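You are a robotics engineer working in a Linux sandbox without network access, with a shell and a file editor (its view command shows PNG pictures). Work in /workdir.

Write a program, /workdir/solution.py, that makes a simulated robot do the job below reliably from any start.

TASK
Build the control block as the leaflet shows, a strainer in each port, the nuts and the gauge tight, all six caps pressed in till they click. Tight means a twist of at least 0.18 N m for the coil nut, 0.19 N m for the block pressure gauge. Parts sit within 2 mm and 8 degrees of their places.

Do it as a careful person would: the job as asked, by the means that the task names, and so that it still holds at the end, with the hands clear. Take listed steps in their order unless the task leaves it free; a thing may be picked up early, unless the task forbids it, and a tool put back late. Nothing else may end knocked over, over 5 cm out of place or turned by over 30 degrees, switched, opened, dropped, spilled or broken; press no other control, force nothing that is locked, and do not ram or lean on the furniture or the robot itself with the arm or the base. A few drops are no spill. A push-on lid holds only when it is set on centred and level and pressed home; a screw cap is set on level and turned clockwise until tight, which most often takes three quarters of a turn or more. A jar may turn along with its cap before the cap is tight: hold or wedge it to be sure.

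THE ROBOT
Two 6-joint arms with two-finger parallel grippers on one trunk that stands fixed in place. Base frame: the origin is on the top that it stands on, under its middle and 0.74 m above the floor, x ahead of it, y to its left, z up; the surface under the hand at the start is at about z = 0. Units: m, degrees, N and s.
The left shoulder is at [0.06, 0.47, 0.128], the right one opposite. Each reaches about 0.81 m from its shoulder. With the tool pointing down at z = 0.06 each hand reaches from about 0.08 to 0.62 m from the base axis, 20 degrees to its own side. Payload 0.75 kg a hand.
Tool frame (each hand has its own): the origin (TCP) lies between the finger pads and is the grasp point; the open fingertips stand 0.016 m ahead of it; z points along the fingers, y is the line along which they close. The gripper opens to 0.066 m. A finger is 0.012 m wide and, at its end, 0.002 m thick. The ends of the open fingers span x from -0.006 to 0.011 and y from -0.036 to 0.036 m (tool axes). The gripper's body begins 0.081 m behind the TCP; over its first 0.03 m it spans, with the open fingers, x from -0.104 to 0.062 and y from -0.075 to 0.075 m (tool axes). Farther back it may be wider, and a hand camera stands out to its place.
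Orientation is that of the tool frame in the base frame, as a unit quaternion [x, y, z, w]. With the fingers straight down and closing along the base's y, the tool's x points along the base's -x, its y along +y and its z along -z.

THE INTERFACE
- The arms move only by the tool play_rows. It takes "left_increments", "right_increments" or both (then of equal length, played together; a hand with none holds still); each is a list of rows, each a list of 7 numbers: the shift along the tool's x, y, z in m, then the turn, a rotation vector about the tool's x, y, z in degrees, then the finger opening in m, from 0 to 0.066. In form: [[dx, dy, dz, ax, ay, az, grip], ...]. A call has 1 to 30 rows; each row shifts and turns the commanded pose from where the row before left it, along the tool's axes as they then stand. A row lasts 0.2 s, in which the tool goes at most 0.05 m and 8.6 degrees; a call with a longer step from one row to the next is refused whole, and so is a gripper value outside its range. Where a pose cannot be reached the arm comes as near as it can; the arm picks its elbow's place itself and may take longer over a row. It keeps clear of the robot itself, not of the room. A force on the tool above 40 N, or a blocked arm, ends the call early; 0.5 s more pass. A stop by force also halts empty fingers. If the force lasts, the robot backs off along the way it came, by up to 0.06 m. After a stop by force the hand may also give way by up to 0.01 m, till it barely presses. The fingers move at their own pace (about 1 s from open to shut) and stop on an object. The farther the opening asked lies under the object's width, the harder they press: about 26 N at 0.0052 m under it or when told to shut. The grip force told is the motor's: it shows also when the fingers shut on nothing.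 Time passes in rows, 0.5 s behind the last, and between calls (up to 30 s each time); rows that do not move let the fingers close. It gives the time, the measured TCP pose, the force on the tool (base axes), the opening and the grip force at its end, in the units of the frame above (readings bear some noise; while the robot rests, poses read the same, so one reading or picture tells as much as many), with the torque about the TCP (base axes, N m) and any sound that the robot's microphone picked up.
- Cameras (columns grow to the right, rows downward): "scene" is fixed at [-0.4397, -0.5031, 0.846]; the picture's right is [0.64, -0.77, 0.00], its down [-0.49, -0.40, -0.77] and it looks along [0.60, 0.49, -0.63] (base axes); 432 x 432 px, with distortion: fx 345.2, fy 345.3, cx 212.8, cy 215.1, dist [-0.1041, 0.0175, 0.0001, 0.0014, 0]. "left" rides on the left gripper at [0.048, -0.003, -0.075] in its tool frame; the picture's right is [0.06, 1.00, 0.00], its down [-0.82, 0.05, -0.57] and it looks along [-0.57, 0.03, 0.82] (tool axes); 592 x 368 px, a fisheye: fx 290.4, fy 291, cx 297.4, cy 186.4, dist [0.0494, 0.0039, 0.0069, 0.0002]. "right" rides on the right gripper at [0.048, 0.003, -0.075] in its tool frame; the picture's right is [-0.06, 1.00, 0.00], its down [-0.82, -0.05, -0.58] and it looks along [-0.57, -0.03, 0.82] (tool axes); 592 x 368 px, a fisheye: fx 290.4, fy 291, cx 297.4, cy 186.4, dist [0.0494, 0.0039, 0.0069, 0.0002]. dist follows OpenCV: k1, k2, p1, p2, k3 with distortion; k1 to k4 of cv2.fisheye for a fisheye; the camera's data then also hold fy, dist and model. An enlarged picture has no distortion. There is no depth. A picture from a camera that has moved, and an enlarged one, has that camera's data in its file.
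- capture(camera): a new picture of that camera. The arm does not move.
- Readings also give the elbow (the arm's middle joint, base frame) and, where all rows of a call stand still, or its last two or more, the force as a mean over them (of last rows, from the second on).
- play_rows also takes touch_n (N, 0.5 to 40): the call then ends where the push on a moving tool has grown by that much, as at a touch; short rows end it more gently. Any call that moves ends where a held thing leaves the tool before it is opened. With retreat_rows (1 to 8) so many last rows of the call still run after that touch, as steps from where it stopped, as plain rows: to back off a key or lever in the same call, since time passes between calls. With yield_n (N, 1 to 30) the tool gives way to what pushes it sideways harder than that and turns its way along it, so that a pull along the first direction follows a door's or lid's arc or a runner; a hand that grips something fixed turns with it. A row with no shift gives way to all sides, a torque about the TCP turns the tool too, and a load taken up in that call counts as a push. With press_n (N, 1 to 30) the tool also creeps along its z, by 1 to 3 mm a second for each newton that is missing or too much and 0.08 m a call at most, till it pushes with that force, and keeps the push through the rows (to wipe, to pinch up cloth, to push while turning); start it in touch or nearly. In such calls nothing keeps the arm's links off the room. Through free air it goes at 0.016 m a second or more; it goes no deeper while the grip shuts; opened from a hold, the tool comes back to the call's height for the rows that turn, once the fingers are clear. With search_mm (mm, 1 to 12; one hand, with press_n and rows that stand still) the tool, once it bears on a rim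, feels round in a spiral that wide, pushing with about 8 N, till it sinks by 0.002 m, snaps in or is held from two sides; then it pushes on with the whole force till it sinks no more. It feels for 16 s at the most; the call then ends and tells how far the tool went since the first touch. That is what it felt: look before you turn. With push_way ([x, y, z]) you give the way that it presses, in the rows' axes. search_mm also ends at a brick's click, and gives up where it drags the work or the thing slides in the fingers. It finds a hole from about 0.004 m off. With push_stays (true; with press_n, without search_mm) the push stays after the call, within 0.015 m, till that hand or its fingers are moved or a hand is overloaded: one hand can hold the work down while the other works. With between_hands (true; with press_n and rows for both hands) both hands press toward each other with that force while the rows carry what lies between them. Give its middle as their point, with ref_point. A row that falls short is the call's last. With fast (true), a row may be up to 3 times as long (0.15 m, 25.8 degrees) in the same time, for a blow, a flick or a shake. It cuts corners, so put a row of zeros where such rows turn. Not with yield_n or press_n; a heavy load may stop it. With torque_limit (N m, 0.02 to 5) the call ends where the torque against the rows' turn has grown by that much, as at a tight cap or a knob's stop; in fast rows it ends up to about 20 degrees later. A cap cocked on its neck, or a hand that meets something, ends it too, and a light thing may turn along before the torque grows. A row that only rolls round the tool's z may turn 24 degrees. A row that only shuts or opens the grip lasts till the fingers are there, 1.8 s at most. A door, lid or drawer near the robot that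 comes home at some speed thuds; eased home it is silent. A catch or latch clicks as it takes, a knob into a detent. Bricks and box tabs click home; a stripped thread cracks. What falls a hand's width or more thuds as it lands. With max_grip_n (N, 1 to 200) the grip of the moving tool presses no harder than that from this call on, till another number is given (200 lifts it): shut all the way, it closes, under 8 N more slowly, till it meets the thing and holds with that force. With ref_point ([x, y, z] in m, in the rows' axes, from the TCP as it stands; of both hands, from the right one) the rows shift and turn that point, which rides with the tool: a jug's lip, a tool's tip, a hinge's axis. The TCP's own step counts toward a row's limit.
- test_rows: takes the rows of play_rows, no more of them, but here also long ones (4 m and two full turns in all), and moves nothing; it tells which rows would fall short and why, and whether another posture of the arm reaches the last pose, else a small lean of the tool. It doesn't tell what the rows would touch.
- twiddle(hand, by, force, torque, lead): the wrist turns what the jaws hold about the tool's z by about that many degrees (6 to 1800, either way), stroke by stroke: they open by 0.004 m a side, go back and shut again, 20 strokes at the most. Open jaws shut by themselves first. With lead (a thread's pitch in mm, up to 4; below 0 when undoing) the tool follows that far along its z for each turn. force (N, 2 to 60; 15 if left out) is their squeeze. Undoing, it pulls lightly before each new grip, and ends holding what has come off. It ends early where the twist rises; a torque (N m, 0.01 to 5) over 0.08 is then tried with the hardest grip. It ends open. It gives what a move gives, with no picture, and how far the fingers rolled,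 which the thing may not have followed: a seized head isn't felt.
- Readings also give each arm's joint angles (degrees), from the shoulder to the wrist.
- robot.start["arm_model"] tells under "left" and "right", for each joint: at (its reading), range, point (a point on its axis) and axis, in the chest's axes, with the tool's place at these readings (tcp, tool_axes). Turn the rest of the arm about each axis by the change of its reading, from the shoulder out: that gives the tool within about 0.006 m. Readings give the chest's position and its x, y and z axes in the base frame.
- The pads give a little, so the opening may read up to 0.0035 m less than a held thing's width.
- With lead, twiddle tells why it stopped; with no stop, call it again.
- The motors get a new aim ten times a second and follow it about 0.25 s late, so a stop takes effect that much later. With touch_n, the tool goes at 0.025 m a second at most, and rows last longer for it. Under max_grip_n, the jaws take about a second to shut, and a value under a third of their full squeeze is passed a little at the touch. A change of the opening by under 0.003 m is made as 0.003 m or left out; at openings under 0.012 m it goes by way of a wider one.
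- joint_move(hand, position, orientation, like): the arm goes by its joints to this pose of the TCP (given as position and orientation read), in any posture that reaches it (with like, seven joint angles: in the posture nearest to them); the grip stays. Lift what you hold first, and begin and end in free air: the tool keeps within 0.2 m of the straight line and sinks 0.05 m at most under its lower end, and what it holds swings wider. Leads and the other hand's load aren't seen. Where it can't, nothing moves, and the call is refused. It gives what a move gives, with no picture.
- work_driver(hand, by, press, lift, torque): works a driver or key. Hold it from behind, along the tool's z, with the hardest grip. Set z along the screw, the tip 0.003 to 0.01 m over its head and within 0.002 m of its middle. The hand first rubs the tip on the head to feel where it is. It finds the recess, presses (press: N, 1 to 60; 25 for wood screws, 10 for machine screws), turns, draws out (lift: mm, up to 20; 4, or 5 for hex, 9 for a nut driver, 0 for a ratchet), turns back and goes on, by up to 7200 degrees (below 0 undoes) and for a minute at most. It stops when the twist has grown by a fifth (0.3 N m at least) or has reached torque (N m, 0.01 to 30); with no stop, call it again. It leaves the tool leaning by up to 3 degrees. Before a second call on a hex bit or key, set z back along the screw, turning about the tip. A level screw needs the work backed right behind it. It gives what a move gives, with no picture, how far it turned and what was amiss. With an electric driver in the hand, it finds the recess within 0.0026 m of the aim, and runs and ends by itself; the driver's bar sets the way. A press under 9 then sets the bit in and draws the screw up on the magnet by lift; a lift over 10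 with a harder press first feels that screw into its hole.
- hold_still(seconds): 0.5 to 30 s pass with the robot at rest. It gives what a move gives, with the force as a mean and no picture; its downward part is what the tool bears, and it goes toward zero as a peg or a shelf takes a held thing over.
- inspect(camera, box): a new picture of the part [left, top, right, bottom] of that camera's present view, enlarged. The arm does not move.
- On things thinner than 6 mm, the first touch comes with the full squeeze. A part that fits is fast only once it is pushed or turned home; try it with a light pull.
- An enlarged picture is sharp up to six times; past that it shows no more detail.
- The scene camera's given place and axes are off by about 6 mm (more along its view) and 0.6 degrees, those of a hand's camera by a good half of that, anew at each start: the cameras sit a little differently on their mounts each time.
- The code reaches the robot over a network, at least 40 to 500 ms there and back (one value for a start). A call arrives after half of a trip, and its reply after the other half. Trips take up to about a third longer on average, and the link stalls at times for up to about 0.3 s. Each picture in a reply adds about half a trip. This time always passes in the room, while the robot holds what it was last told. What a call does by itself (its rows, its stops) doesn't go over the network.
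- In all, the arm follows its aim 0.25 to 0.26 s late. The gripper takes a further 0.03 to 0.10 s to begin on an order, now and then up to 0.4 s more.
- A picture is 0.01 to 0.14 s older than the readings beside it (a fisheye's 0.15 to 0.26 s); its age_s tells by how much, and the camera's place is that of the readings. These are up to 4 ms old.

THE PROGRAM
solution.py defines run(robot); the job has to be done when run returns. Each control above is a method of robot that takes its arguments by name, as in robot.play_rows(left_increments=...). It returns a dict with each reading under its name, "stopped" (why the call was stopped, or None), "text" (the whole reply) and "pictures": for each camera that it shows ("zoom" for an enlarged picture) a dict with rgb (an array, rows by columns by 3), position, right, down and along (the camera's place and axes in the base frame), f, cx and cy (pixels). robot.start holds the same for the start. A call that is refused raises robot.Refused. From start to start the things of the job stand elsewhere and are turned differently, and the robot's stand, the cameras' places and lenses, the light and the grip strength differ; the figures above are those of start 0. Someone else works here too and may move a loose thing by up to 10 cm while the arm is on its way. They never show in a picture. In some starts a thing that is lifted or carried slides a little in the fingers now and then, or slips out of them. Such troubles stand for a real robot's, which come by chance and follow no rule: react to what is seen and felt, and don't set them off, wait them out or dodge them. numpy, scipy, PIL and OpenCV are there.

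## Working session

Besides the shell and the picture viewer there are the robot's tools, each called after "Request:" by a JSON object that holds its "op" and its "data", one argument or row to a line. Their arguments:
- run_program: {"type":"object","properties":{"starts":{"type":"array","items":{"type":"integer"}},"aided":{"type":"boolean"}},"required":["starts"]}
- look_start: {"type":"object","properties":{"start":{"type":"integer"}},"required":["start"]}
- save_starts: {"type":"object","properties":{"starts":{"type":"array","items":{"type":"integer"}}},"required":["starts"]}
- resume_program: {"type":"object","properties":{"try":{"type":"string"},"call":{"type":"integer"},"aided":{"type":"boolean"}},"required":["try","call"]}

Start 0 reads:
time_s: 0.0
left_position: [0.3188, 0.153, 0.2668]
left_orientation: [0.003, 1.0, 0.008, -0.006]
left_wrist_force: [0.8, -0.3, 0.9]
left_wrist_torque: [0.06, -0.01, -0.01]
left_gripper_width: 0.066
left_gripper_force: 0.0
left_joint angles: [50.8, 11.6, 0.0, 67.6, 0.0, 102.1, 50.4]
left_elbow: [0.1349, 0.3779, 0.41]
right_position: [0.2651, -0.1162, 0.3058]
right_orientation: [-0.003, 1.0, -0.009, -0.005]
right_wrist_force: [-0.6, -0.2, -0.1]
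right_wrist_torque: [0.04, 0.0, 0.01]
right_gripper_width: 0.066
right_gripper_force: 0.1
right_joint angles: [59.9, 14.1, 0.0, 56.3, 0.0, 110.8, 59.5]
right_elbow: [0.1249, -0.3571, 0.405]
chest position: [0.0001, -0.0, 0.128]
chest axes: [[1.0, -0.0002, 0.0], [0.0002, 1.0, 0.0], [0.0, 0.0, 1.0]]
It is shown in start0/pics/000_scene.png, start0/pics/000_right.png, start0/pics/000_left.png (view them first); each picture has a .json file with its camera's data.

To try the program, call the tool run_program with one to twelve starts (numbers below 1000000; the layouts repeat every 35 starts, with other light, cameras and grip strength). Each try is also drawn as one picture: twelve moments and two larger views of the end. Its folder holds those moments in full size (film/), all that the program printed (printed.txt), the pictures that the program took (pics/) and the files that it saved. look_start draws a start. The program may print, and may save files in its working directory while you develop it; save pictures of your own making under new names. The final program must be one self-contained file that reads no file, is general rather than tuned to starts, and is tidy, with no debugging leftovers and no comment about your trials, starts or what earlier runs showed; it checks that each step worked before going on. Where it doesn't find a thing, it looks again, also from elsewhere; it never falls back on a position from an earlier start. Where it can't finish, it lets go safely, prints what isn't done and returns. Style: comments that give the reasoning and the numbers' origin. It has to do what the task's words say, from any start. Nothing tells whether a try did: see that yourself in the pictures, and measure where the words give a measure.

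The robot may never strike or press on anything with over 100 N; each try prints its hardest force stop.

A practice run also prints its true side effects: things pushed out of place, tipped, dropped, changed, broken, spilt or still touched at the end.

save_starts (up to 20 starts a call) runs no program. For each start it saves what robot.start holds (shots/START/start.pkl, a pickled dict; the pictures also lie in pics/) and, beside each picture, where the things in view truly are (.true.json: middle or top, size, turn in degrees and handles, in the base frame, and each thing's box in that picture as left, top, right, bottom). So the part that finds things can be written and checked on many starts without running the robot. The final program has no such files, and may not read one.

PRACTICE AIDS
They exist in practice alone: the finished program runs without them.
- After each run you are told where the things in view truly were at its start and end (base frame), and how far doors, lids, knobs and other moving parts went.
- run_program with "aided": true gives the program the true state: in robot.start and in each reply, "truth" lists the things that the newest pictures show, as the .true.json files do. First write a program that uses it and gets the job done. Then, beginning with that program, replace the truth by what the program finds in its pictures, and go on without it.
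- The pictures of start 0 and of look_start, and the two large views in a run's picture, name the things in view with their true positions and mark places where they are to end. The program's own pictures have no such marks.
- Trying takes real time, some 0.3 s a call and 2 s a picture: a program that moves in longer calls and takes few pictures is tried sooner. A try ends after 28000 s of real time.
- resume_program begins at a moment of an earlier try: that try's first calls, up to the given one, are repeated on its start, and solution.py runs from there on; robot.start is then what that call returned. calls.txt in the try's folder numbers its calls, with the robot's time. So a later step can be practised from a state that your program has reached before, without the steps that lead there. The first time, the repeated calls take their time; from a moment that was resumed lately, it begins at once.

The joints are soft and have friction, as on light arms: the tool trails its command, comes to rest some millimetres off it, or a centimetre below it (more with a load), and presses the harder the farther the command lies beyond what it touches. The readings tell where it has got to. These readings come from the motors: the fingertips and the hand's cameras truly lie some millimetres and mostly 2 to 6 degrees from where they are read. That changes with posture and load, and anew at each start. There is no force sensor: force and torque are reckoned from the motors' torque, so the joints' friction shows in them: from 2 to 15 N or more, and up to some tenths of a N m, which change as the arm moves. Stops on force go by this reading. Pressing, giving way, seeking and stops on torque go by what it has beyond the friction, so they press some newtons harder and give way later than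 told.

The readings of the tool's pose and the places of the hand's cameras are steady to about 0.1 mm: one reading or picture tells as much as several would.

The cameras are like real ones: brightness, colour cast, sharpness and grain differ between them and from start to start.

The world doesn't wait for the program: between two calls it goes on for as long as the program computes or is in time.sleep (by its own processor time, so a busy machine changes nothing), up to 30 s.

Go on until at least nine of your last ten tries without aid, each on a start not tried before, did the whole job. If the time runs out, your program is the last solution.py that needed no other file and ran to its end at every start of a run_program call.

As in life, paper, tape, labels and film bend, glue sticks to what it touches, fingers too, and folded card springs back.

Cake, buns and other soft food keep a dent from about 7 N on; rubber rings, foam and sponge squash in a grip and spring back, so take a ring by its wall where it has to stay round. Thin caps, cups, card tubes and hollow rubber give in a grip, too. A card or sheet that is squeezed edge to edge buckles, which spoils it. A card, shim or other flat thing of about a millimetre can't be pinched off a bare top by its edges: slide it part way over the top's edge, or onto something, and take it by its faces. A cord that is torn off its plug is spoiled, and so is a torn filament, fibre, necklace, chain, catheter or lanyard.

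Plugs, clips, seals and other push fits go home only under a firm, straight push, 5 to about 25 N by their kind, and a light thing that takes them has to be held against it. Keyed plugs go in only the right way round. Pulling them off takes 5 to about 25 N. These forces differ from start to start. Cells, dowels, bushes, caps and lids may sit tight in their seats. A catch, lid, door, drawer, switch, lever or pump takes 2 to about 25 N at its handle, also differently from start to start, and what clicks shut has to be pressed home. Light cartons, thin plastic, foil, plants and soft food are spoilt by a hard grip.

```bash
cd /workdir; ls -laR . | head -50; cat start0/pics/*.json; nproc; free -g; python3 -c "import cv2, numpy, scipy; print(cv2.__version__, numpy.__version__, scipy.__version__)"; python3 --version; pip list 2>/dev/null
```

```text
.:
total 16
drwxr-xr-x  4 agent agent 4096 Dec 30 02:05 .
drwxr-xr-x 22 root  root  4096 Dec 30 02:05 ..
drwxr-xr-x  2 agent agent 4096 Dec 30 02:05 pics
drwxr-xr-x  3 agent agent 4096 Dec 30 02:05 start0

./pics:
total 8
drwxr-xr-x 2 agent agent 4096 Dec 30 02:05 .
drwxr-xr-x 4 agent agent 4096 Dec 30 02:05 ..

./start0:
total 12
drwxr-xr-x 3 agent agent 4096 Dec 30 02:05 .
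drwxr-xr-x 4 agent agent 4096 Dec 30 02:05 ..
drwxr-xr-x 2 agent agent 4096 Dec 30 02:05 pics

./start0/pics:
total 1012
drwxr-xr-x 2 agent agent   4096 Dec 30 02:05 .
drwxr-xr-x 3 agent agent   4096 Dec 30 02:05 ..
-rw-r--r-- 1 agent agent    273 Jan  1  1970 000_left.json
-rw-r--r-- 1 agent agent 321420 Jan  1  1970 000_left.png
-rw-r--r-- 1 agent agent    274 Jan  1  1970 000_right.json
-rw-r--r-- 1 agent agent 355345 Jan  1  1970 000_right.png
-rw-r--r-- 1 agent agent    276 Jan  1  1970 000_scene.json
-rw-r--r-- 1 agent agent 334840 Jan  1  1970 000_scene.png
{"position": [0.2731, 0.1495, 0.3424], "right": [-0.0541, 0.9984, 0.0164], "down": [0.8242, 0.0353, 0.5653], "along": [0.5637, 0.0441, -0.8247], "f": 290.4, "cx": 297.4, "cy": 186.4, "fy": 291.0, "dist": [0.0494, 0.0039, 0.0069, 0.0002], "model": "fisheye", "age_s": 0.207}{"position": [0.2184, -0.1122, 0.3799], "right": [0.0539, 0.9984, -0.018], "down": [0.8223, -0.0341, 0.568], "along": [0.5664, -0.0453, -0.8228], "f": 290.4, "cx": 297.4, "cy": 186.4, "fy": 291.0, "dist": [0.0494, 0.0039, 0.0069, 0.0002], "model": "fisheye", "age_s": 0.183}{"position": [-0.4397, -0.5031, 0.846], "right": [0.6379, -0.7701, 0.0], "down": [-0.4889, -0.4049, -0.7727], "along": [0.5951, 0.4929, -0.6348], "f": 345.2, "cx": 212.8, "cy": 215.1, "fy": 345.3, "dist": [-0.1041, 0.0175, 0.0001, 0.0014, 0], "model": "radial", "age_s": 0.09}2
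               total        used        free      shared  buff/cache   available
Mem:               3           0           3           0           0           3
Swap:              0           0           0
4.12.0 2.3.5 1.16.1
Python 3.13.15
```

View /workdir/start0/pics/000_scene.png

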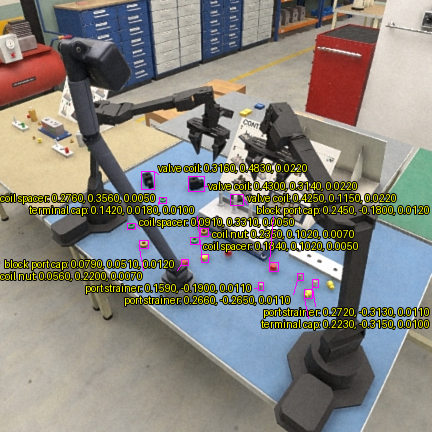

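View /workdir/start0/pics/000_right.png

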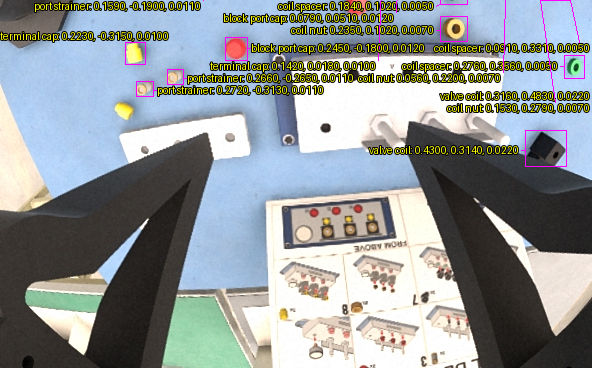

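View /workdir/start0/pics/000_left.png

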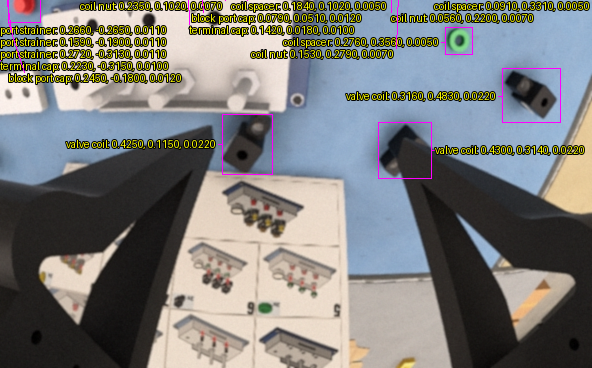

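Request:
{"op": "save_starts", "data": {
  "starts": [0,1,2,3,4,5,6,7,8,9,10,11,12,13,14,15,16,17,18,19]
}}

```text
shots/0: start.pkl, pics/000_scene.true.json, pics/000_right.true.json, pics/000_left.true.json
shots/1: start.pkl, pics/000_scene.true.json, pics/000_right.true.json, pics/000_left.true.json
shots/2: start.pkl, pics/000_scene.true.json, pics/000_right.true.json, pics/000_left.true.json
shots/3: start.pkl, pics/000_scene.true.json, pics/000_right.true.json, pics/000_left.true.json
shots/4: start.pkl, pics/000_scene.true.json, pics/000_right.true.json, pics/000_left.true.json
shots/5: start.pkl, pics/000_scene.true.json, pics/000_right.true.json, pics/000_left.true.json
shots/6: start.pkl, pics/000_scene.true.json, pics/000_right.true.json, pics/000_left.true.json
shots/7: start.pkl, pics/000_scene.true.json, pics/000_right.true.json, pics/000_left.true.json
shots/8: start.pkl, pics/000_scene.true.json, pics/000_right.true.json, pics/000_left.true.json
shots/9: start.pkl, pics/000_scene.true.json, pics/000_right.true.json, pics/000_left.true.json
shots/10: start.pkl, pics/000_scene.true.json, pics/000_right.true.json, pics/000_left.true.json
shots/11: start.pkl, pics/000_scene.true.json, pics/000_right.true.json, pics/000_left.true.json
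shots/12: start.pkl, pics/000_scene.true.json, pics/000_right.true.json, pics/000_left.true.json
shots/13: start.pkl, pics/000_scene.true.json, pics/000_right.true.json, pics/000_left.true.json
shots/14: start.pkl, pics/000_scene.true.json, pics/000_right.true.json, pics/000_left.true.json
shots/15: start.pkl, pics/000_scene.true.json, pics/000_right.true.json, pics/000_left.true.json
shots/16: start.pkl, pics/000_scene.true.json, pics/000_right.true.json, pics/000_left.true.json
shots/17: start.pkl, pics/000_scene.true.json, pics/000_right.true.json, pics/000_left.true.json
shots/18: start.pkl, pics/000_scene.true.json, pics/000_right.true.json, pics/000_left.true.json
shots/19: start.pkl, pics/000_scene.true.json, pics/000_right.true.json, pics/000_left.true.json
```

```bash
cd /workdir; ls -R shots | head -40; cat shots/0/pics/*scene.true.json 2>/dev/null || find . -name "*.true.json" | head
```

```text
shots:
0
1
10
11
12
13
14
15
16
17
18
19
2
3
4
5
6
7
8
9

shots/0:
pics
start.pkl

shots/0/pics:
000_left.json
000_left.png
000_left.true.json
000_right.json
000_right.png
000_right.true.json
000_scene.json
000_scene.png
000_scene.true.json

shots/1:
pics
start.pkl
{"time_s": 0.0, "things": [{"name": "coil spacer", "centre": [0.184, 0.102, 0.005], "size": [0.028, 0.028, 0.009], "yaw": 27.0, "tilt": 0, "foot_top_z": [0.0, 0.009], "box": [190, 237, 199, 244]}, {"name": "valve coil", "centre": [0.425, 0.115, 0.022], "size": [0.036, 0.063, 0.044], "yaw": -122.0, "tilt": 0, "foot_top_z": [0.0, 0.044], "box": [230, 194, 243, 205]}, {"name": "port strainer", "centre": [0.266, -0.265, 0.011], "size": [0.014, 0.014, 0.022], "yaw": -142.0, "tilt": 0, "foot_top_z": [0.0, 0.022], "box": [297, 273, 303, 280]}, {"name": "coil spacer", "centre": [0.276, 0.356, 0.005], "size": [0.028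, 0.028, 0.009], "yaw": -27.0, "tilt": 0, "foot_top_z": [0.0, 0.009], "box": [159, 197, 166, 203]}, {"name": "valve coil", "centre": [0.43, 0.314, 0.022], "size": [0.036, 0.063, 0.044], "yaw": 60.0, "tilt": 0, "foot_top_z": [0.0, 0.044], "box": [188, 176, 204, 191]}, {"name": "port strainer", "centre": [0.159, -0.19, 0.011], "size": [0.014, 0.014, 0.022], "yaw": 44.0, "tilt": 0, "foot_top_z": [0.0, 0.022], "box": [258, 282, 263, 290]}, {"name": "coil spacer", "centre": [0.091, 0.331, 0.005], "size": [0.028, 0.028, 0.009], "yaw": 29.0, "tilt": 0, "foot_top_z": [0.0, 0.009], "box": [127, 223, 135, 229]}, {"name": "valve coil", "centre": [0.316, 0.483, 0.022], "size": [0.036, 0.063, 0.044], "yaw": -22.0, "tilt": 0, "foot_top_z": [0.0, 0.044], "box": [141, 171, 154, 189]}, {"name": "port strainer", "centre": [0.272, -0.313, 0.011], "size": [0.014, 0.014, 0.022], "yaw": -31.0, "tilt": 0, "foot_top_z": [0.0, 0.022], "box": [312, 279, 318, 287]}, {"name": "coil nut", "centre": [0.235, 0.102, 0.007], "size": [0.027, 0.027, 0.014], "yaw": -87.0, "tilt": 0, "foot_top_z": [0.0, 0.014], "box": [200, 228, 208, 236]}, {"name": "terminal cap", "centre": [0.223, -0.315, 0.01], "size": [0.019, 0.019, 0.024], "yaw": 178.0, "tilt": 90, "foot_top_z": [0.0, 0.019], "box": [304, 289, 312, 298]}, {"name": "block port cap", "centre": [0.079, 0.051, 0.012], "size": [0.026, 0.026, 0.024], "yaw": -49.0, "tilt": 0, "foot_top_z": [0.0, 0.024], "box": [181, 259, 188, 265]}, {"name": "coil nut", "centre": [0.056, 0.22, 0.007], "size": [0.027, 0.027, 0.014], "yaw": 105.0, "tilt": 0, "foot_top_z": [0.0, 0.014], "box": [139, 240, 148, 248]}, {"name": "terminal cap", "centre": [0.142, 0.018, 0.01], "size": [0.019, 0.019, 0.024], "yaw": -8.0, "tilt": 90, "foot_top_z": [0.0, 0.019], "box": [201, 254, 208, 262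]}, {"name": "block port cap", "centre": [0.245, -0.18, 0.012], "size": [0.026, 0.026, 0.024], "yaw": 159.0, "tilt": 0, "foot_top_z": [0.0, 0.024], "box": [269, 262, 278, 271]}, {"name": "coil nut", "centre": [0.153, 0.279, 0.007], "size": [0.027, 0.027, 0.014], "yaw": 60.0, "tilt": 0, "foot_top_z": [0.0, 0.014]}]}
```

```bash
cd /workdir; python3 -c "
import pickle, json
s=pickle.load(open('shots/0/start.pkl','rb'))
for k,v in s.items():
    if k=='pictures':
        for c,p in v.items(): print(c,{a:(b.shape if a=='rgb' else b) for a,b in p.items()})
    else: print(k,v)
import collections
names=collections.Counter()
for i in range(20):
    seen={}
    for c in ['scene','left','right']:
        t=json.load(open(f'shots/{i}/pics/000_{c}.true.json'))
        for th in t['things']:
            seen[(th['name'],tuple(th['centre']))]=th
    if i<4:
        print('---',i)
        for k in sorted(seen): 
            th=dict(seen[k]); th.pop('box',None); print(th)
    for k in seen: names[k[0]]+=1
print(names)
"

```

```text
stopped None
text time_s: 0.0
left_position: [0.3188, 0.153, 0.2668]
left_orientation: [0.003, 1.0, 0.008, -0.006]
left_wrist_force: [0.8, -0.3, 0.9]
left_wrist_torque: [0.06, -0.01, -0.01]
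left_gripper_width: 0.066
left_gripper_force: 0.0
left_joint angles: [50.8, 11.6, 0.0, 67.6, 0.0, 102.1, 50.4]
left_elbow: [0.1349, 0.3779, 0.41]
right_position: [0.2651, -0.1162, 0.3058]
right_orientation: [-0.003, 1.0, -0.009, -0.005]
right_wrist_force: [-0.6, -0.2, -0.1]
right_wrist_torque: [0.04, 0.0, 0.01]
right_gripper_width: 0.066
right_gripper_force: 0.1
right_joint angles: [59.9, 14.1, 0.0, 56.3, 0.0, 110.8, 59.5]
right_elbow: [0.1249, -0.3571, 0.405]
chest position: [0.0001, -0.0, 0.128]
chest axes: [[1.0, -0.0002, 0.0], [0.0002, 1.0, 0.0], [0.0, 0.0, 1.0]]
time_s 0.0
left_position [0.3188, 0.153, 0.2668]
left_orientation [0.003, 1.0, 0.008, -0.006]
left_wrist_force [0.8, -0.3, 0.9]
left_wrist_torque [0.06, -0.01, -0.01]
left_gripper_width 0.066
left_gripper_force 0.0
left_joint angles [50.8, 11.6, 0.0, 67.6, 0.0, 102.1, 50.4]
left_elbow [0.1349, 0.3779, 0.41]
right_position [0.2651, -0.1162, 0.3058]
right_orientation [-0.003, 1.0, -0.009, -0.005]
right_wrist_force [-0.6, -0.2, -0.1]
right_wrist_torque [0.04, 0.0, 0.01]
right_gripper_width 0.066
right_gripper_force 0.1
right_joint angles [59.9, 14.1, 0.0, 56.3, 0.0, 110.8, 59.5]
right_elbow [0.1249, -0.3571, 0.405]
chest position [0.0001, -0.0, 0.128]
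chest axes [[1.0, -0.0002, 0.0], [0.0002, 1.0, 0.0], [0.0, 0.0, 1.0]]
scene {'position': array([-0.4397, -0.5031,  0.846 ]), 'right': array([ 0.6379, -0.7701,  0.    ]), 'down': array([-0.4889, -0.4049, -0.7727]), 'along': array([ 0.5951,  0.4929, -0.6348]), 'f': 345.2, 'cx': 212.8, 'cy': 215.1, 'fy': 345.3, 'dist': array([-1.041e-01,  1.750e-02,  1.000e-04,  1.400e-03,  0.000e+00]), 'model': 'radial', 'age_s': 0.09, 'rgb': (432, 432, 3)}
right {'position': array([ 0.2184, -0.1122,  0.3799]), 'right': array([ 0.0539,  0.9984, -0.018 ]), 'down': array([ 0.8223, -0.0341,  0.568 ]), 'along': array([ 0.5664, -0.0453, -0.8228]), 'f': 290.4, 'cx': 297.4, 'cy': 186.4, 'fy': 291.0, 'dist': array([0.0494, 0.0039, 0.0069, 0.0002]), 'model': 'fisheye', 'age_s': 0.183, 'rgb': (368, 592, 3)}
left {'position': array([0.2731, 0.1495, 0.3424]), 'right': array([-0.0541,  0.9984,  0.0164]), 'down': array([0.8242, 0.0353, 0.5653]), 'along': array([ 0.5637,  0.0441, -0.8247]), 'f': 290.4, 'cx': 297.4, 'cy': 186.4, 'fy': 291.0, 'dist': array([0.0494, 0.0039, 0.0069, 0.0002]), 'model': 'fisheye', 'age_s': 0.207, 'rgb': (368, 592, 3)}
arm_model {'left': {'at': [50.75, 11.59, 0.0, 67.55, 0.04, 102.05, 50.43], 'range': [[-175.0, 175.0], [-104.0, 70.0], [0.0, 0.0], [2.0, 178.0], [-175.0, 175.0], [-105.0, 126.0], [-175.0, 175.0]], 'point': [[0.06, 0.47, -0.048], [0.06, 0.47, 0.0], [0.06, 0.47, 0.0], [0.135, 0.3782, 0.282], [0.2593, 0.226, 0.3196], [0.3215, 0.15, 0.3385], [0.32, 0.1516, 0.2338]], 'axis': [[0.0, 0.0, -1.0], [0.7744, 0.6327, 0.0], [0.0, 0.0, 0.0], [0.7744, 0.6327, 0.0], [-0.6214, 0.7605, -0.1884], [0.7745, 0.6326, -0.0007], [0.0137, -0.0157, 0.9998]], 'slides': [False, False, False, False, False, False, False], 'tcp': [0.3188, 0.1531, 0.1388], 'tool_axes': [[-0.9999, 0.0048, 0.013],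 [0.005, 0.9999, 0.0156], [-0.0129, 0.0157, -0.9998]]}, 'right': {'at': [59.92, 14.05, 0.0, 56.3, 0.02, 110.83, 59.52], 'range': [[-175.0, 175.0], [-104.0, 70.0], [0.0, 0.0], [2.0, 178.0], [-175.0, 175.0], [-105.0, 126.0], [-175.0, 175.0]], 'point': [[0.06, -0.47, -0.048], [0.06, -0.47, 0.0], [0.06, -0.47, 0.0], [0.1255, -0.357, 0.2766], [0.2199, -0.194, 0.3439], [0.2671, -0.1125, 0.3775], [0.266, -0.1144, 0.2728]], 'axis': [[0.0, 0.0, 1.0], [-0.8653, 0.5013, 0.0], [0.0, 0.0, 0.0], [-0.8653, 0.5013, 0.0], [0.4721, 0.8149, 0.3363], [-0.8654, 0.5011, 0.0004], [-0.0107, -0.0177, -0.9998]], 'slides': [False, False, False, False, False, False, False], 'tcp': [0.265, -0.116, 0.1778], 'tool_axes': [[-0.9999, -0.0063, 0.01], [-0.0065, 0.9998, -0.0176], [-0.0099, -0.0176, -0.9998]]}}
--- 0
{'name': 'block port cap', 'centre': [0.079, 0.051, 0.012], 'size': [0.026, 0.026, 0.024], 'yaw': -49.0, 'tilt': 0, 'foot_top_z': [0.0, 0.024]}
{'name': 'block port cap', 'centre': [0.245, -0.18, 0.012], 'size': [0.026, 0.026, 0.024], 'yaw': 159.0, 'tilt': 0, 'foot_top_z': [0.0, 0.024]}
{'name': 'coil nut', 'centre': [0.056, 0.22, 0.007], 'size': [0.027, 0.027, 0.014], 'yaw': 105.0, 'tilt': 0, 'foot_top_z': [0.0, 0.014]}
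{'name': 'coil nut', 'centre': [0.153, 0.279, 0.007], 'size': [0.027, 0.027, 0.014], 'yaw': 60.0, 'tilt': 0, 'foot_top_z': [0.0, 0.014]}
{'name': 'coil nut', 'centre': [0.235, 0.102, 0.007], 'size': [0.027, 0.027, 0.014], 'yaw': -87.0, 'tilt': 0, 'foot_top_z': [0.0, 0.014]}
{'name': 'coil spacer', 'centre': [0.091, 0.331, 0.005], 'size': [0.028, 0.028, 0.009], 'yaw': 29.0, 'tilt': 0, 'foot_top_z': [0.0, 0.009]}
{'name': 'coil spacer', 'centre': [0.184, 0.102, 0.005], 'size': [0.028, 0.028, 0.009], 'yaw': 27.0, 'tilt': 0, 'foot_top_z': [0.0, 0.009]}
{'name': 'coil spacer', 'centre': [0.276, 0.356, 0.005], 'size': [0.028, 0.028, 0.009], 'yaw': -27.0, 'tilt': 0, 'foot_top_z': [0.0, 0.009]}
{'name': 'port strainer', 'centre': [0.159, -0.19, 0.011], 'size': [0.014, 0.014, 0.022], 'yaw': 44.0, 'tilt': 0, 'foot_top_z': [0.0, 0.022]}
{'name': 'port strainer', 'centre': [0.266, -0.265, 0.011], 'size': [0.014, 0.014, 0.022], 'yaw': -142.0, 'tilt': 0, 'foot_top_z': [0.0, 0.022]}
{'name': 'port strainer', 'centre': [0.272, -0.313, 0.011], 'size': [0.014, 0.014, 0.022], 'yaw': -31.0, 'tilt': 0, 'foot_top_z': [0.0, 0.022]}
{'name': 'terminal cap', 'centre': [0.142, 0.018, 0.01], 'size': [0.019, 0.019, 0.024], 'yaw': -8.0, 'tilt': 90, 'foot_top_z': [0.0, 0.019]}
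{'name': 'terminal cap', 'centre': [0.223, -0.315, 0.01], 'size': [0.019, 0.019, 0.024], 'yaw': 178.0, 'tilt': 90, 'foot_top_z': [0.0, 0.019]}
{'name': 'valve coil', 'centre': [0.316, 0.483, 0.022], 'size': [0.036, 0.063, 0.044], 'yaw': -22.0, 'tilt': 0, 'foot_top_z': [0.0, 0.044]}
{'name': 'valve coil', 'centre': [0.425, 0.115, 0.022], 'size': [0.036, 0.063, 0.044], 'yaw': -122.0, 'tilt': 0, 'foot_top_z': [0.0, 0.044]}
{'name': 'valve coil', 'centre': [0.43, 0.314, 0.022], 'size': [0.036, 0.063, 0.044], 'yaw': 60.0, 'tilt': 0, 'foot_top_z': [0.0, 0.044]}
--- 1
{'name': 'block port cap', 'centre': [0.155, -0.106, 0.012], 'size': [0.026, 0.026, 0.024], 'yaw': -6.0, 'tilt': 0, 'foot_top_z': [0.0, 0.024]}
{'name': 'block port cap', 'centre': [0.406, -0.491, 0.012], 'size': [0.026, 0.026, 0.024], 'yaw': 98.0, 'tilt': 0, 'foot_top_z': [0.0, 0.024]}
{'name': 'coil nut', 'centre': [0.162, 0.138, 0.007], 'size': [0.027, 0.027, 0.014], 'yaw': 146.0, 'tilt': 0, 'foot_top_z': [0.0, 0.014]}
{'name': 'coil nut', 'centre': [0.416, 0.034, 0.007], 'size': [0.027, 0.027, 0.014], 'yaw': -67.0, 'tilt': 0, 'foot_top_z': [0.0, 0.014]}
{'name': 'coil nut', 'centre': [0.427, 0.208, 0.007], 'size': [0.027, 0.027, 0.014], 'yaw': 75.0, 'tilt': 0, 'foot_top_z': [0.0, 0.014]}
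{'name': 'coil spacer', 'centre': [0.092, 0.166, 0.005], 'size': [0.028, 0.028, 0.009], 'yaw': 141.0, 'tilt': 0, 'foot_top_z': [0.0, 0.009]}
{'name': 'coil spacer', 'centre': [0.264, 0.238, 0.005], 'size': [0.028, 0.028, 0.009], 'yaw': 81.0, 'tilt': 0, 'foot_top_z': [0.0, 0.009]}
{'name': 'coil spacer', 'centre': [0.264, 0.333, 0.005], 'size': [0.028, 0.028, 0.009], 'yaw': -77.0, 'tilt': 0, 'foot_top_z': [0.0, 0.009]}
{'name': 'port strainer', 'centre': [0.166, -0.048, 0.011], 'size': [0.014, 0.014, 0.022], 'yaw': -133.0, 'tilt': 0, 'foot_top_z': [0.0, 0.022]}
{'name': 'port strainer', 'centre': [0.407, -0.023, 0.011], 'size': [0.014, 0.014, 0.022], 'yaw': -130.0, 'tilt': 0, 'foot_top_z': [0.0, 0.022]}
{'name': 'port strainer', 'centre': [0.487, -0.282, 0.011], 'size': [0.014, 0.014, 0.022], 'yaw': -114.0, 'tilt': 0, 'foot_top_z': [0.0, 0.022]}
{'name': 'terminal cap', 'centre': [0.225, -0.445, 0.01], 'size': [0.019, 0.019, 0.024], 'yaw': 17.0, 'tilt': 90, 'foot_top_z': [0.0, 0.019]}
{'name': 'terminal cap', 'centre': [0.266, -0.293, 0.01], 'size': [0.019, 0.019, 0.024], 'yaw': -68.0, 'tilt': 90, 'foot_top_z': [0.0, 0.019]}
{'name': 'valve coil', 'centre': [0.046, 0.255, 0.022], 'size': [0.036, 0.063, 0.044], 'yaw': -124.0, 'tilt': 0, 'foot_top_z': [0.0, 0.044]}
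{'name': 'valve coil', 'centre': [0.256, 0.169, 0.022], 'size': [0.036, 0.063, 0.044], 'yaw': 103.0, 'tilt': 0, 'foot_top_z': [0.0, 0.044]}
{'name': 'valve coil', 'centre': [0.496, 0.319, 0.022], 'size': [0.036, 0.063, 0.044], 'yaw': 53.0, 'tilt': 0, 'foot_top_z': [0.0, 0.044]}
--- 2
{'name': 'block port cap', 'centre': [0.113, -0.241, 0.012], 'size': [0.026, 0.026, 0.024], 'yaw': -104.0, 'tilt': 0, 'foot_top_z': [0.0, 0.024]}
{'name': 'block port cap', 'centre': [0.401, -0.089, 0.012], 'size': [0.026, 0.026, 0.024], 'yaw': -136.0, 'tilt': 0, 'foot_top_z': [0.0, 0.024]}
{'name': 'coil nut', 'centre': [0.127, 0.279, 0.007], 'size': [0.027, 0.027, 0.014], 'yaw': 157.0, 'tilt': 0, 'foot_top_z': [0.0, 0.014]}
{'name': 'coil nut', 'centre': [0.238, 0.189, 0.007], 'size': [0.027, 0.027, 0.014], 'yaw': -116.0, 'tilt': 0, 'foot_top_z': [0.0, 0.014]}
{'name': 'coil nut', 'centre': [0.264, 0.305, 0.007], 'size': [0.027, 0.027, 0.014], 'yaw': 172.0, 'tilt': 0, 'foot_top_z': [0.0, 0.014]}
{'name': 'coil spacer', 'centre': [0.081, 0.049, 0.005], 'size': [0.028, 0.028, 0.009], 'yaw': 117.0, 'tilt': 0, 'foot_top_z': [0.0, 0.009]}
{'name': 'coil spacer', 'centre': [0.216, 0.096, 0.005], 'size': [0.028, 0.028, 0.009], 'yaw': 148.0, 'tilt': 0, 'foot_top_z': [0.0, 0.009]}
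{'name': 'coil spacer', 'centre': [0.27, 0.535, 0.005], 'size': [0.028, 0.028, 0.009], 'yaw': 59.0, 'tilt': 0, 'foot_top_z': [0.0, 0.009]}
{'name': 'port strainer', 'centre': [0.138, 0.073, 0.011], 'size': [0.014, 0.014, 0.022], 'yaw': 159.0, 'tilt': 0, 'foot_top_z': [0.0, 0.022]}
{'name': 'port strainer', 'centre': [0.413, 0.119, 0.011], 'size': [0.014, 0.014, 0.022], 'yaw': -99.0, 'tilt': 0, 'foot_top_z': [0.0, 0.022]}
{'name': 'port strainer', 'centre': [0.447, -0.064, 0.011], 'size': [0.014, 0.014, 0.022], 'yaw': -7.0, 'tilt': 0, 'foot_top_z': [0.0, 0.022]}
{'name': 'terminal cap', 'centre': [0.225, -0.119, 0.01], 'size': [0.019, 0.019, 0.024], 'yaw': 1.0, 'tilt': 90, 'foot_top_z': [0.0, 0.019]}
{'name': 'terminal cap', 'centre': [0.422, 0.059, 0.01], 'size': [0.019, 0.019, 0.024], 'yaw': -38.0, 'tilt': 90, 'foot_top_z': [0.0, 0.019]}
{'name': 'valve coil', 'centre': [0.252, 0.368, 0.022], 'size': [0.036, 0.063, 0.044], 'yaw': 60.0, 'tilt': 0, 'foot_top_z': [0.0, 0.044]}
{'name': 'valve coil', 'centre': [0.352, 0.28, 0.022], 'size': [0.036, 0.063, 0.044], 'yaw': -152.0, 'tilt': 0, 'foot_top_z': [0.0, 0.044]}
{'name': 'valve coil', 'centre': [0.433, 0.523, 0.022], 'size': [0.036, 0.063, 0.044], 'yaw': 19.0, 'tilt': 0, 'foot_top_z': [0.0, 0.044]}
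--- 3
{'name': 'block port cap', 'centre': [0.175, -0.027, 0.012], 'size': [0.026, 0.026, 0.024], 'yaw': 56.0, 'tilt': 0, 'foot_top_z': [0.0, 0.024]}
{'name': 'block port cap', 'centre': [0.435, 0.009, 0.012], 'size': [0.026, 0.026, 0.024], 'yaw': -101.0, 'tilt': 0, 'foot_top_z': [0.0, 0.024]}
{'name': 'coil nut', 'centre': [0.141, 0.256, 0.007], 'size': [0.027, 0.027, 0.014], 'yaw': -126.0, 'tilt': 0, 'foot_top_z': [0.0, 0.014]}
{'name': 'coil nut', 'centre': [0.234, 0.126, 0.007], 'size': [0.027, 0.027, 0.014], 'yaw': -120.0, 'tilt': 0, 'foot_top_z': [0.0, 0.014]}
{'name': 'coil nut', 'centre': [0.399, 0.164, 0.007], 'size': [0.027, 0.027, 0.014], 'yaw': 38.0, 'tilt': 0, 'foot_top_z': [0.0, 0.014]}
{'name': 'coil spacer', 'centre': [0.161, 0.11, 0.005], 'size': [0.028, 0.028, 0.009], 'yaw': 71.0, 'tilt': 0, 'foot_top_z': [0.0, 0.009]}
{'name': 'coil spacer', 'centre': [0.332, 0.388, 0.005], 'size': [0.028, 0.028, 0.009], 'yaw': 145.0, 'tilt': 0, 'foot_top_z': [0.0, 0.009]}
{'name': 'coil spacer', 'centre': [0.425, 0.348, 0.005], 'size': [0.028, 0.028, 0.009], 'yaw': 159.0, 'tilt': 0, 'foot_top_z': [0.0, 0.009]}
{'name': 'port strainer', 'centre': [0.07, -0.336, 0.011], 'size': [0.014, 0.014, 0.022], 'yaw': -84.0, 'tilt': 0, 'foot_top_z': [0.0, 0.022]}
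{'name': 'port strainer', 'centre': [0.403, 0.114, 0.011], 'size': [0.014, 0.014, 0.022], 'yaw': 44.0, 'tilt': 0, 'foot_top_z': [0.0, 0.022]}
{'name': 'port strainer', 'centre': [0.474, -0.332, 0.011], 'size': [0.014, 0.014, 0.022], 'yaw': 5.0, 'tilt': 0, 'foot_top_z': [0.0, 0.022]}
{'name': 'terminal cap', 'centre': [0.08, 0.142, 0.01], 'size': [0.019, 0.019, 0.024], 'yaw': 111.0, 'tilt': 90, 'foot_top_z': [0.0, 0.019]}
{'name': 'terminal cap', 'centre': [0.279, -0.388, 0.01], 'size': [0.019, 0.019, 0.024], 'yaw': -23.0, 'tilt': 90, 'foot_top_z': [0.0, 0.019]}
{'name': 'valve coil', 'centre': [0.311, 0.299, 0.022], 'size': [0.036, 0.063, 0.044], 'yaw': 111.0, 'tilt': 0, 'foot_top_z': [0.0, 0.044]}
{'name': 'valve coil', 'centre': [0.332, 0.554, 0.022], 'size': [0.036, 0.063, 0.044], 'yaw': 137.0, 'tilt': 0, 'foot_top_z': [0.0, 0.044]}
{'name': 'valve coil', 'centre': [0.48, 0.443, 0.022], 'size': [0.036, 0.063, 0.044], 'yaw': 73.0, 'tilt': 0, 'foot_top_z': [0.0, 0.044]}
Counter({'valve coil': 60, 'port strainer': 60, 'coil nut': 60, 'coil spacer': 59, 'terminal cap': 41, 'block port cap': 40})
```

```bash
cd /workdir; mkdir -p tmp; python3 -c "
import cv2, numpy as np
ims=[cv2.resize(cv2.imread(f'shots/{i}/pics/000_scene.png'),None,fx=1.5,fy=1.5,interpolation=cv2.INTER_CUBIC) for i in range(6)]
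cv2.imwrite('tmp/a.png',np.vstack([np.hstack(ims[:3]),np.hstack(ims[3:])]))
"

```

```text
(no output)
```

View /workdir/tmp/a.png

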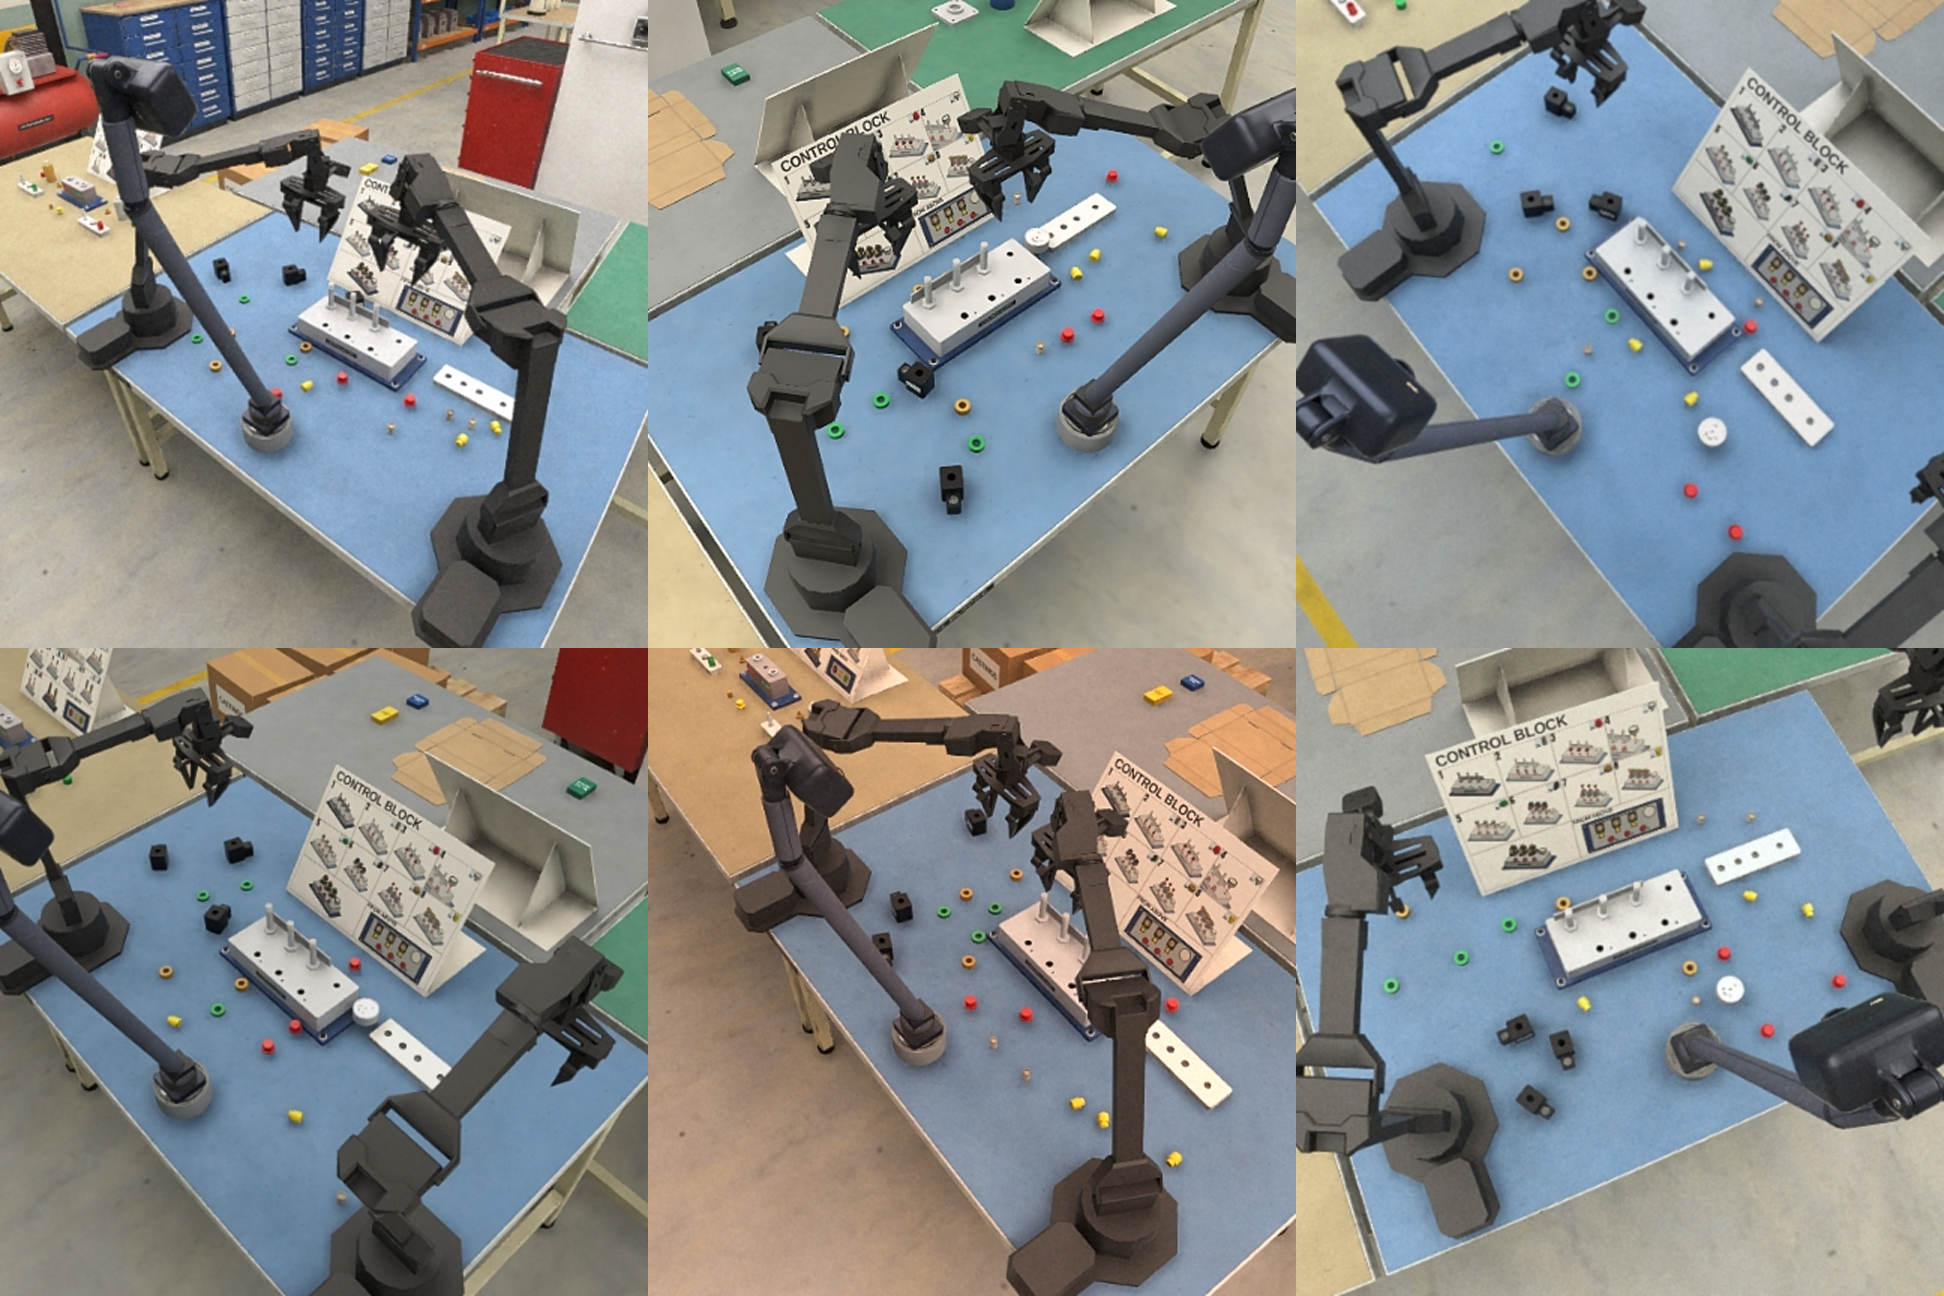

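```bash
cd /workdir; cat > solution.py <<'EOF'
import numpy as np, cv2
def run(robot):
    r=robot.inspect(camera='scene', box=[270,50,432,212])
    print(r['text'])
    print({k:(v.shape if k=='rgb' else v) for k,v in r['pictures']['zoom'].items()})
    r=robot.inspect(camera='scene', box=[250,40,350,140])
    r=robot.inspect(camera='scene', box=[320,90,420,190])
    r=robot.inspect(camera='scene', box=[290,130,390,230])
    r=robot.inspect(camera='scene', box=[245,90,345,190])
    r=robot.inspect(camera='scene', box=[190,140,310,260])
    r=robot.inspect(camera='scene', box=[240,220,370,350])
    print(robot.start.get('truth'))
    print([m for m in dir(robot) if not m.startswith('_')])
EOF
```

```text
(no output)
```

Request:
{"op": "run_program", "data": {
  "starts": [2],
  "aided": true
}}

```text
start 2: the program ran to its end; ended at 2 s after 7 calls; force stops 0; side effects: none; picture: runs/002_start2/film.png
truly, at the start (base frame, m): coil spacer middle [0.081, 0.049, 0.005], turned 117.0 degrees; valve coil middle [0.352, 0.28, 0.022], turned -152.0 degrees; port strainer middle [0.413, 0.119, 0.011], turned -99.0 degrees; coil spacer middle [0.216, 0.096, 0.005], turned 148.0 degrees; valve coil middle [0.252, 0.368, 0.022], turned 60.0 degrees; port strainer middle [0.138, 0.073, 0.011], turned 159.0 degrees; coil spacer middle [0.27, 0.535, 0.005], turned 59.0 degrees; valve coil middle [0.433, 0.523, 0.022], turned 19.0 degrees; port strainer middle [0.447, -0.064, 0.011], turned -7.0 degrees; coil nut middle [0.238, 0.189, 0.007], turned -116.0 degrees; terminal cap middle [0.422, 0.059, 0.01], turned -38.0 degrees; block port cap middle [0.401, -0.089, 0.012], turned -136.0 degrees; coil nut middle [0.264, 0.305, 0.007], turned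 172.0 degrees; terminal cap middle [0.225, -0.119, 0.01], turned 1.0 degrees; block port cap middle [0.113, -0.241, 0.012], turned -104.0 degrees; coil nut middle [0.127, 0.279, 0.007], turned 157.0 degrees
truly, at the end (base frame, m): coil spacer middle [0.081, 0.049, 0.005], turned 117.0 degrees; valve coil middle [0.352, 0.28, 0.022], turned -152.0 degrees; port strainer middle [0.413, 0.119, 0.011], turned -99.0 degrees; coil spacer middle [0.216, 0.096, 0.005], turned 148.0 degrees; valve coil middle [0.252, 0.368, 0.022], turned 60.0 degrees; port strainer middle [0.138, 0.073, 0.011], turned 159.0 degrees; coil spacer middle [0.27, 0.535, 0.005], turned 59.0 degrees; valve coil middle [0.433, 0.523, 0.022], turned 19.0 degrees; port strainer middle [0.447, -0.064, 0.011], turned -7.0 degrees; coil nut middle [0.238, 0.189, 0.007], turned -116.0 degrees; terminal cap middle [0.422, 0.059, 0.01], turned -38.0 degrees; block port cap middle [0.401, -0.089, 0.012], turned -136.0 degrees; coil nut middle [0.264, 0.305, 0.007], turned 172.0 degrees; terminal cap middle [0.225, -0.119, 0.01], turned 1.0 degrees; block port cap middle [0.113, -0.241, 0.012], turned -104.0 degrees; coil nut middle [0.127, 0.279, 0.007], turned 157.0 degrees
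: array([ 0.7658, -0.6431,  0.    ]), 'down': array([-0.6119, -0.7285, -0.308 ]), 'along': array([ 0.1981,  0.2358, -0.9514]), 'f': 1124.2, 'cx': -145.3, 'cy': 437.3, 'age_s': 0.05, 'rgb': (432, 432, 3)}
[{'name': 'coil spacer', 'centre': [0.081, 0.049, 0.005], 'size': [0.028, 0.028, 0.009], 'yaw': 117.0, 'tilt': 0, 'foot_top_z': [0.0, 0.009]}, {'name': 'valve coil', 'centre': [0.352, 0.28, 0.022], 'size': [0.036, 0.063, 0.044], 'yaw': -152.0, 'tilt': 0, 'foot_top_z': [0.0, 0.044]}, {'name': 'port strainer', 'centre': [0.413, 0.119, 0.011], 'size': [0.014, 0.014, 0.022], 'yaw': -99.0, 'tilt': 0, 'foot_top_z': [0.0, 0.022]}, {'name': 'coil spacer', 'centre': [0.216, 0.096, 0.005], 'size': [0.028, 0.028, 0.009], 'yaw': 148.0, 'tilt': 0, 'foot_top_z': [0.0, 0.009]}, {'name': 'valve coil', 'centre': [0.252, 0.368, 0.022], 'size': [0.036, 0.063, 0.044], 'yaw': 60.0, 'tilt': 0, 'foot_top_z': [0.0, 0.044]}, {'name': 'port strainer', 'centre': [0.138, 0.073, 0.011], 'size': [0.014, 0.014, 0.022], 'yaw': 159.0, 'tilt': 0, 'foot_top_z': [0.0, 0.022]}, {'name': 'coil spacer', 'centre': [0.27, 0.535, 0.005], 'size': [0.028, 0.028, 0.009], 'yaw': 59.0, 'tilt': 0, 'foot_top_z': [0.0, 0.009]}, {'name': 'valve coil', 'centre': [0.433, 0.523, 0.022], 'size': [0.036, 0.063, 0.044], 'yaw': 19.0, 'tilt': 0, 'foot_top_z': [0.0, 0.044]}, {'name': 'port strainer', 'centre': [0.447, -0.064, 0.011], 'size': [0.014, 0.014, 0.022], 'yaw': -7.0, 'tilt': 0, 'foot_top_z': [0.0, 0.022]}, {'name': 'coil nut', 'centre': [0.238, 0.189, 0.007], 'size': [0.027, 0.027, 0.014], 'yaw': -116.0, 'tilt': 0, 'foot_top_z': [0.0, 0.014]}, {'name': 'terminal cap', 'centre': [0.422, 0.059, 0.01], 'size': [0.019, 0.019, 0.024], 'yaw': -38.0, 'tilt': 90, 'foot_top_z': [0.0, 0.019]}, {'name': 'block port cap', 'centre':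 [0.401, -0.089, 0.012], 'size': [0.026, 0.026, 0.024], 'yaw': -136.0, 'tilt': 0, 'foot_top_z': [0.0, 0.024]}, {'name': 'coil nut', 'centre': [0.264, 0.305, 0.007], 'size': [0.027, 0.027, 0.014], 'yaw': 172.0, 'tilt': 0, 'foot_top_z': [0.0, 0.014]}, {'name': 'terminal cap', 'centre': [0.225, -0.119, 0.01], 'size': [0.019, 0.019, 0.024], 'yaw': 1.0, 'tilt': 90, 'foot_top_z': [0.0, 0.019]}, {'name': 'block port cap', 'centre': [0.113, -0.241, 0.012], 'size': [0.026, 0.026, 0.024], 'yaw': -104.0, 'tilt': 0, 'foot_top_z': [0.0, 0.024]}, {'name': 'coil nut', 'centre': [0.127, 0.279, 0.007], 'size': [0.027, 0.027, 0.014], 'yaw': 157.0, 'tilt': 0, 'foot_top_z': [0.0, 0.014]}]
['Refused', 'start']
```

```bash
cd /workdir; ls -R runs/002_start2; cat runs/002_start2/calls.txt; head -c 1500 runs/002_start2/printed.txt; python3 -c "
import cv2, numpy as np,glob
fs=sorted(glob.glob('runs/002_start2/pics/*zoom*.png'))
ims=[cv2.resize(cv2.imread(f),(640,640),interpolation=cv2.INTER_CUBIC) for f in fs[1:7]]
cv2.imwrite('tmp/a.png',np.vstack([np.hstack(ims[:3]),np.hstack(ims[3:])]))
"

```

```text
runs/002_start2:
calls.txt
film
film.png
pics
printed.txt
solution.py

runs/002_start2/film:
00_0s.png
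01_0s.png
02_0s.png
03_0s.png
04_0s.png
05_0s.png
06_2s.png
07_2s.png
08_2s.png
09_2s.png
10_2s.png
11_2s.png

runs/002_start2/pics:
000_left.json
000_left.png
000_right.json
000_right.png
000_scene.json
000_scene.png
001_zoom.json
001_zoom.png
002_zoom.json
002_zoom.png
003_zoom.json
003_zoom.png
004_zoom.json
004_zoom.png
005_zoom.json
005_zoom.png
006_zoom.json
006_zoom.png
007_zoom.json
007_zoom.png
1 0.1 s inspect
2 0.4 s inspect
3 0.6 s inspect
4 0.9 s inspect
5 1.1 s inspect
6 1.4 s inspect
7 1.7 s inspect
2.53 times; it has an f, cx and cy of its own
{'position': array([-0.0313, -0.2006,  1.2041]), 'right': array([ 0.7658, -0.6431,  0.    ]), 'down': array([-0.6119, -0.7285, -0.308 ]), 'along': array([ 0.1981,  0.2358, -0.9514]), 'f': 1124.2, 'cx': -145.3, 'cy': 437.3, 'age_s': 0.05, 'rgb': (432, 432, 3)}
[{'name': 'coil spacer', 'centre': [0.081, 0.049, 0.005], 'size': [0.028, 0.028, 0.009], 'yaw': 117.0, 'tilt': 0, 'foot_top_z': [0.0, 0.009]}, {'name': 'valve coil', 'centre': [0.352, 0.28, 0.022], 'size': [0.036, 0.063, 0.044], 'yaw': -152.0, 'tilt': 0, 'foot_top_z': [0.0, 0.044]}, {'name': 'port strainer', 'centre': [0.413, 0.119, 0.011], 'size': [0.014, 0.014, 0.022], 'yaw': -99.0, 'tilt': 0, 'foot_top_z': [0.0, 0.022]}, {'name': 'coil spacer', 'centre': [0.216, 0.096, 0.005], 'size': [0.028, 0.028, 0.009], 'yaw': 148.0, 'tilt': 0, 'foot_top_z': [0.0, 0.009]}, {'name': 'valve coil', 'centre': [0.252, 0.368, 0.022], 'size': [0.036, 0.063, 0.044], 'yaw': 60.0, 'tilt': 0, 'foot_top_z': [0.0, 0.044]}, {'name': 'port strainer', 'centre': [0.138, 0.073, 0.011], 'size': [0.014, 0.014, 0.022], 'yaw': 159.0, 'tilt': 0, 'foot_top_z': [0.0, 0.022]}, {'name': 'coil spacer', 'centre': [0.27, 0.535, 0.005], 'size': [0.028, 0.028, 0.009], 'yaw': 59.0, 'tilt': 0, 'foot_top_z':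 [0.0, 0.009]}, {'name': 'valve coil', 'centre': [0.433, 0.523, 0.022], 'size': [0.036, 0.063, 0.044], 'yaw': 19.0, 'tilt': 0, 'foot_top_z': [0.0, 0.044]}, {'name': 'port strainer', 'centre': [0.447, -0.064, 0.011], 
```

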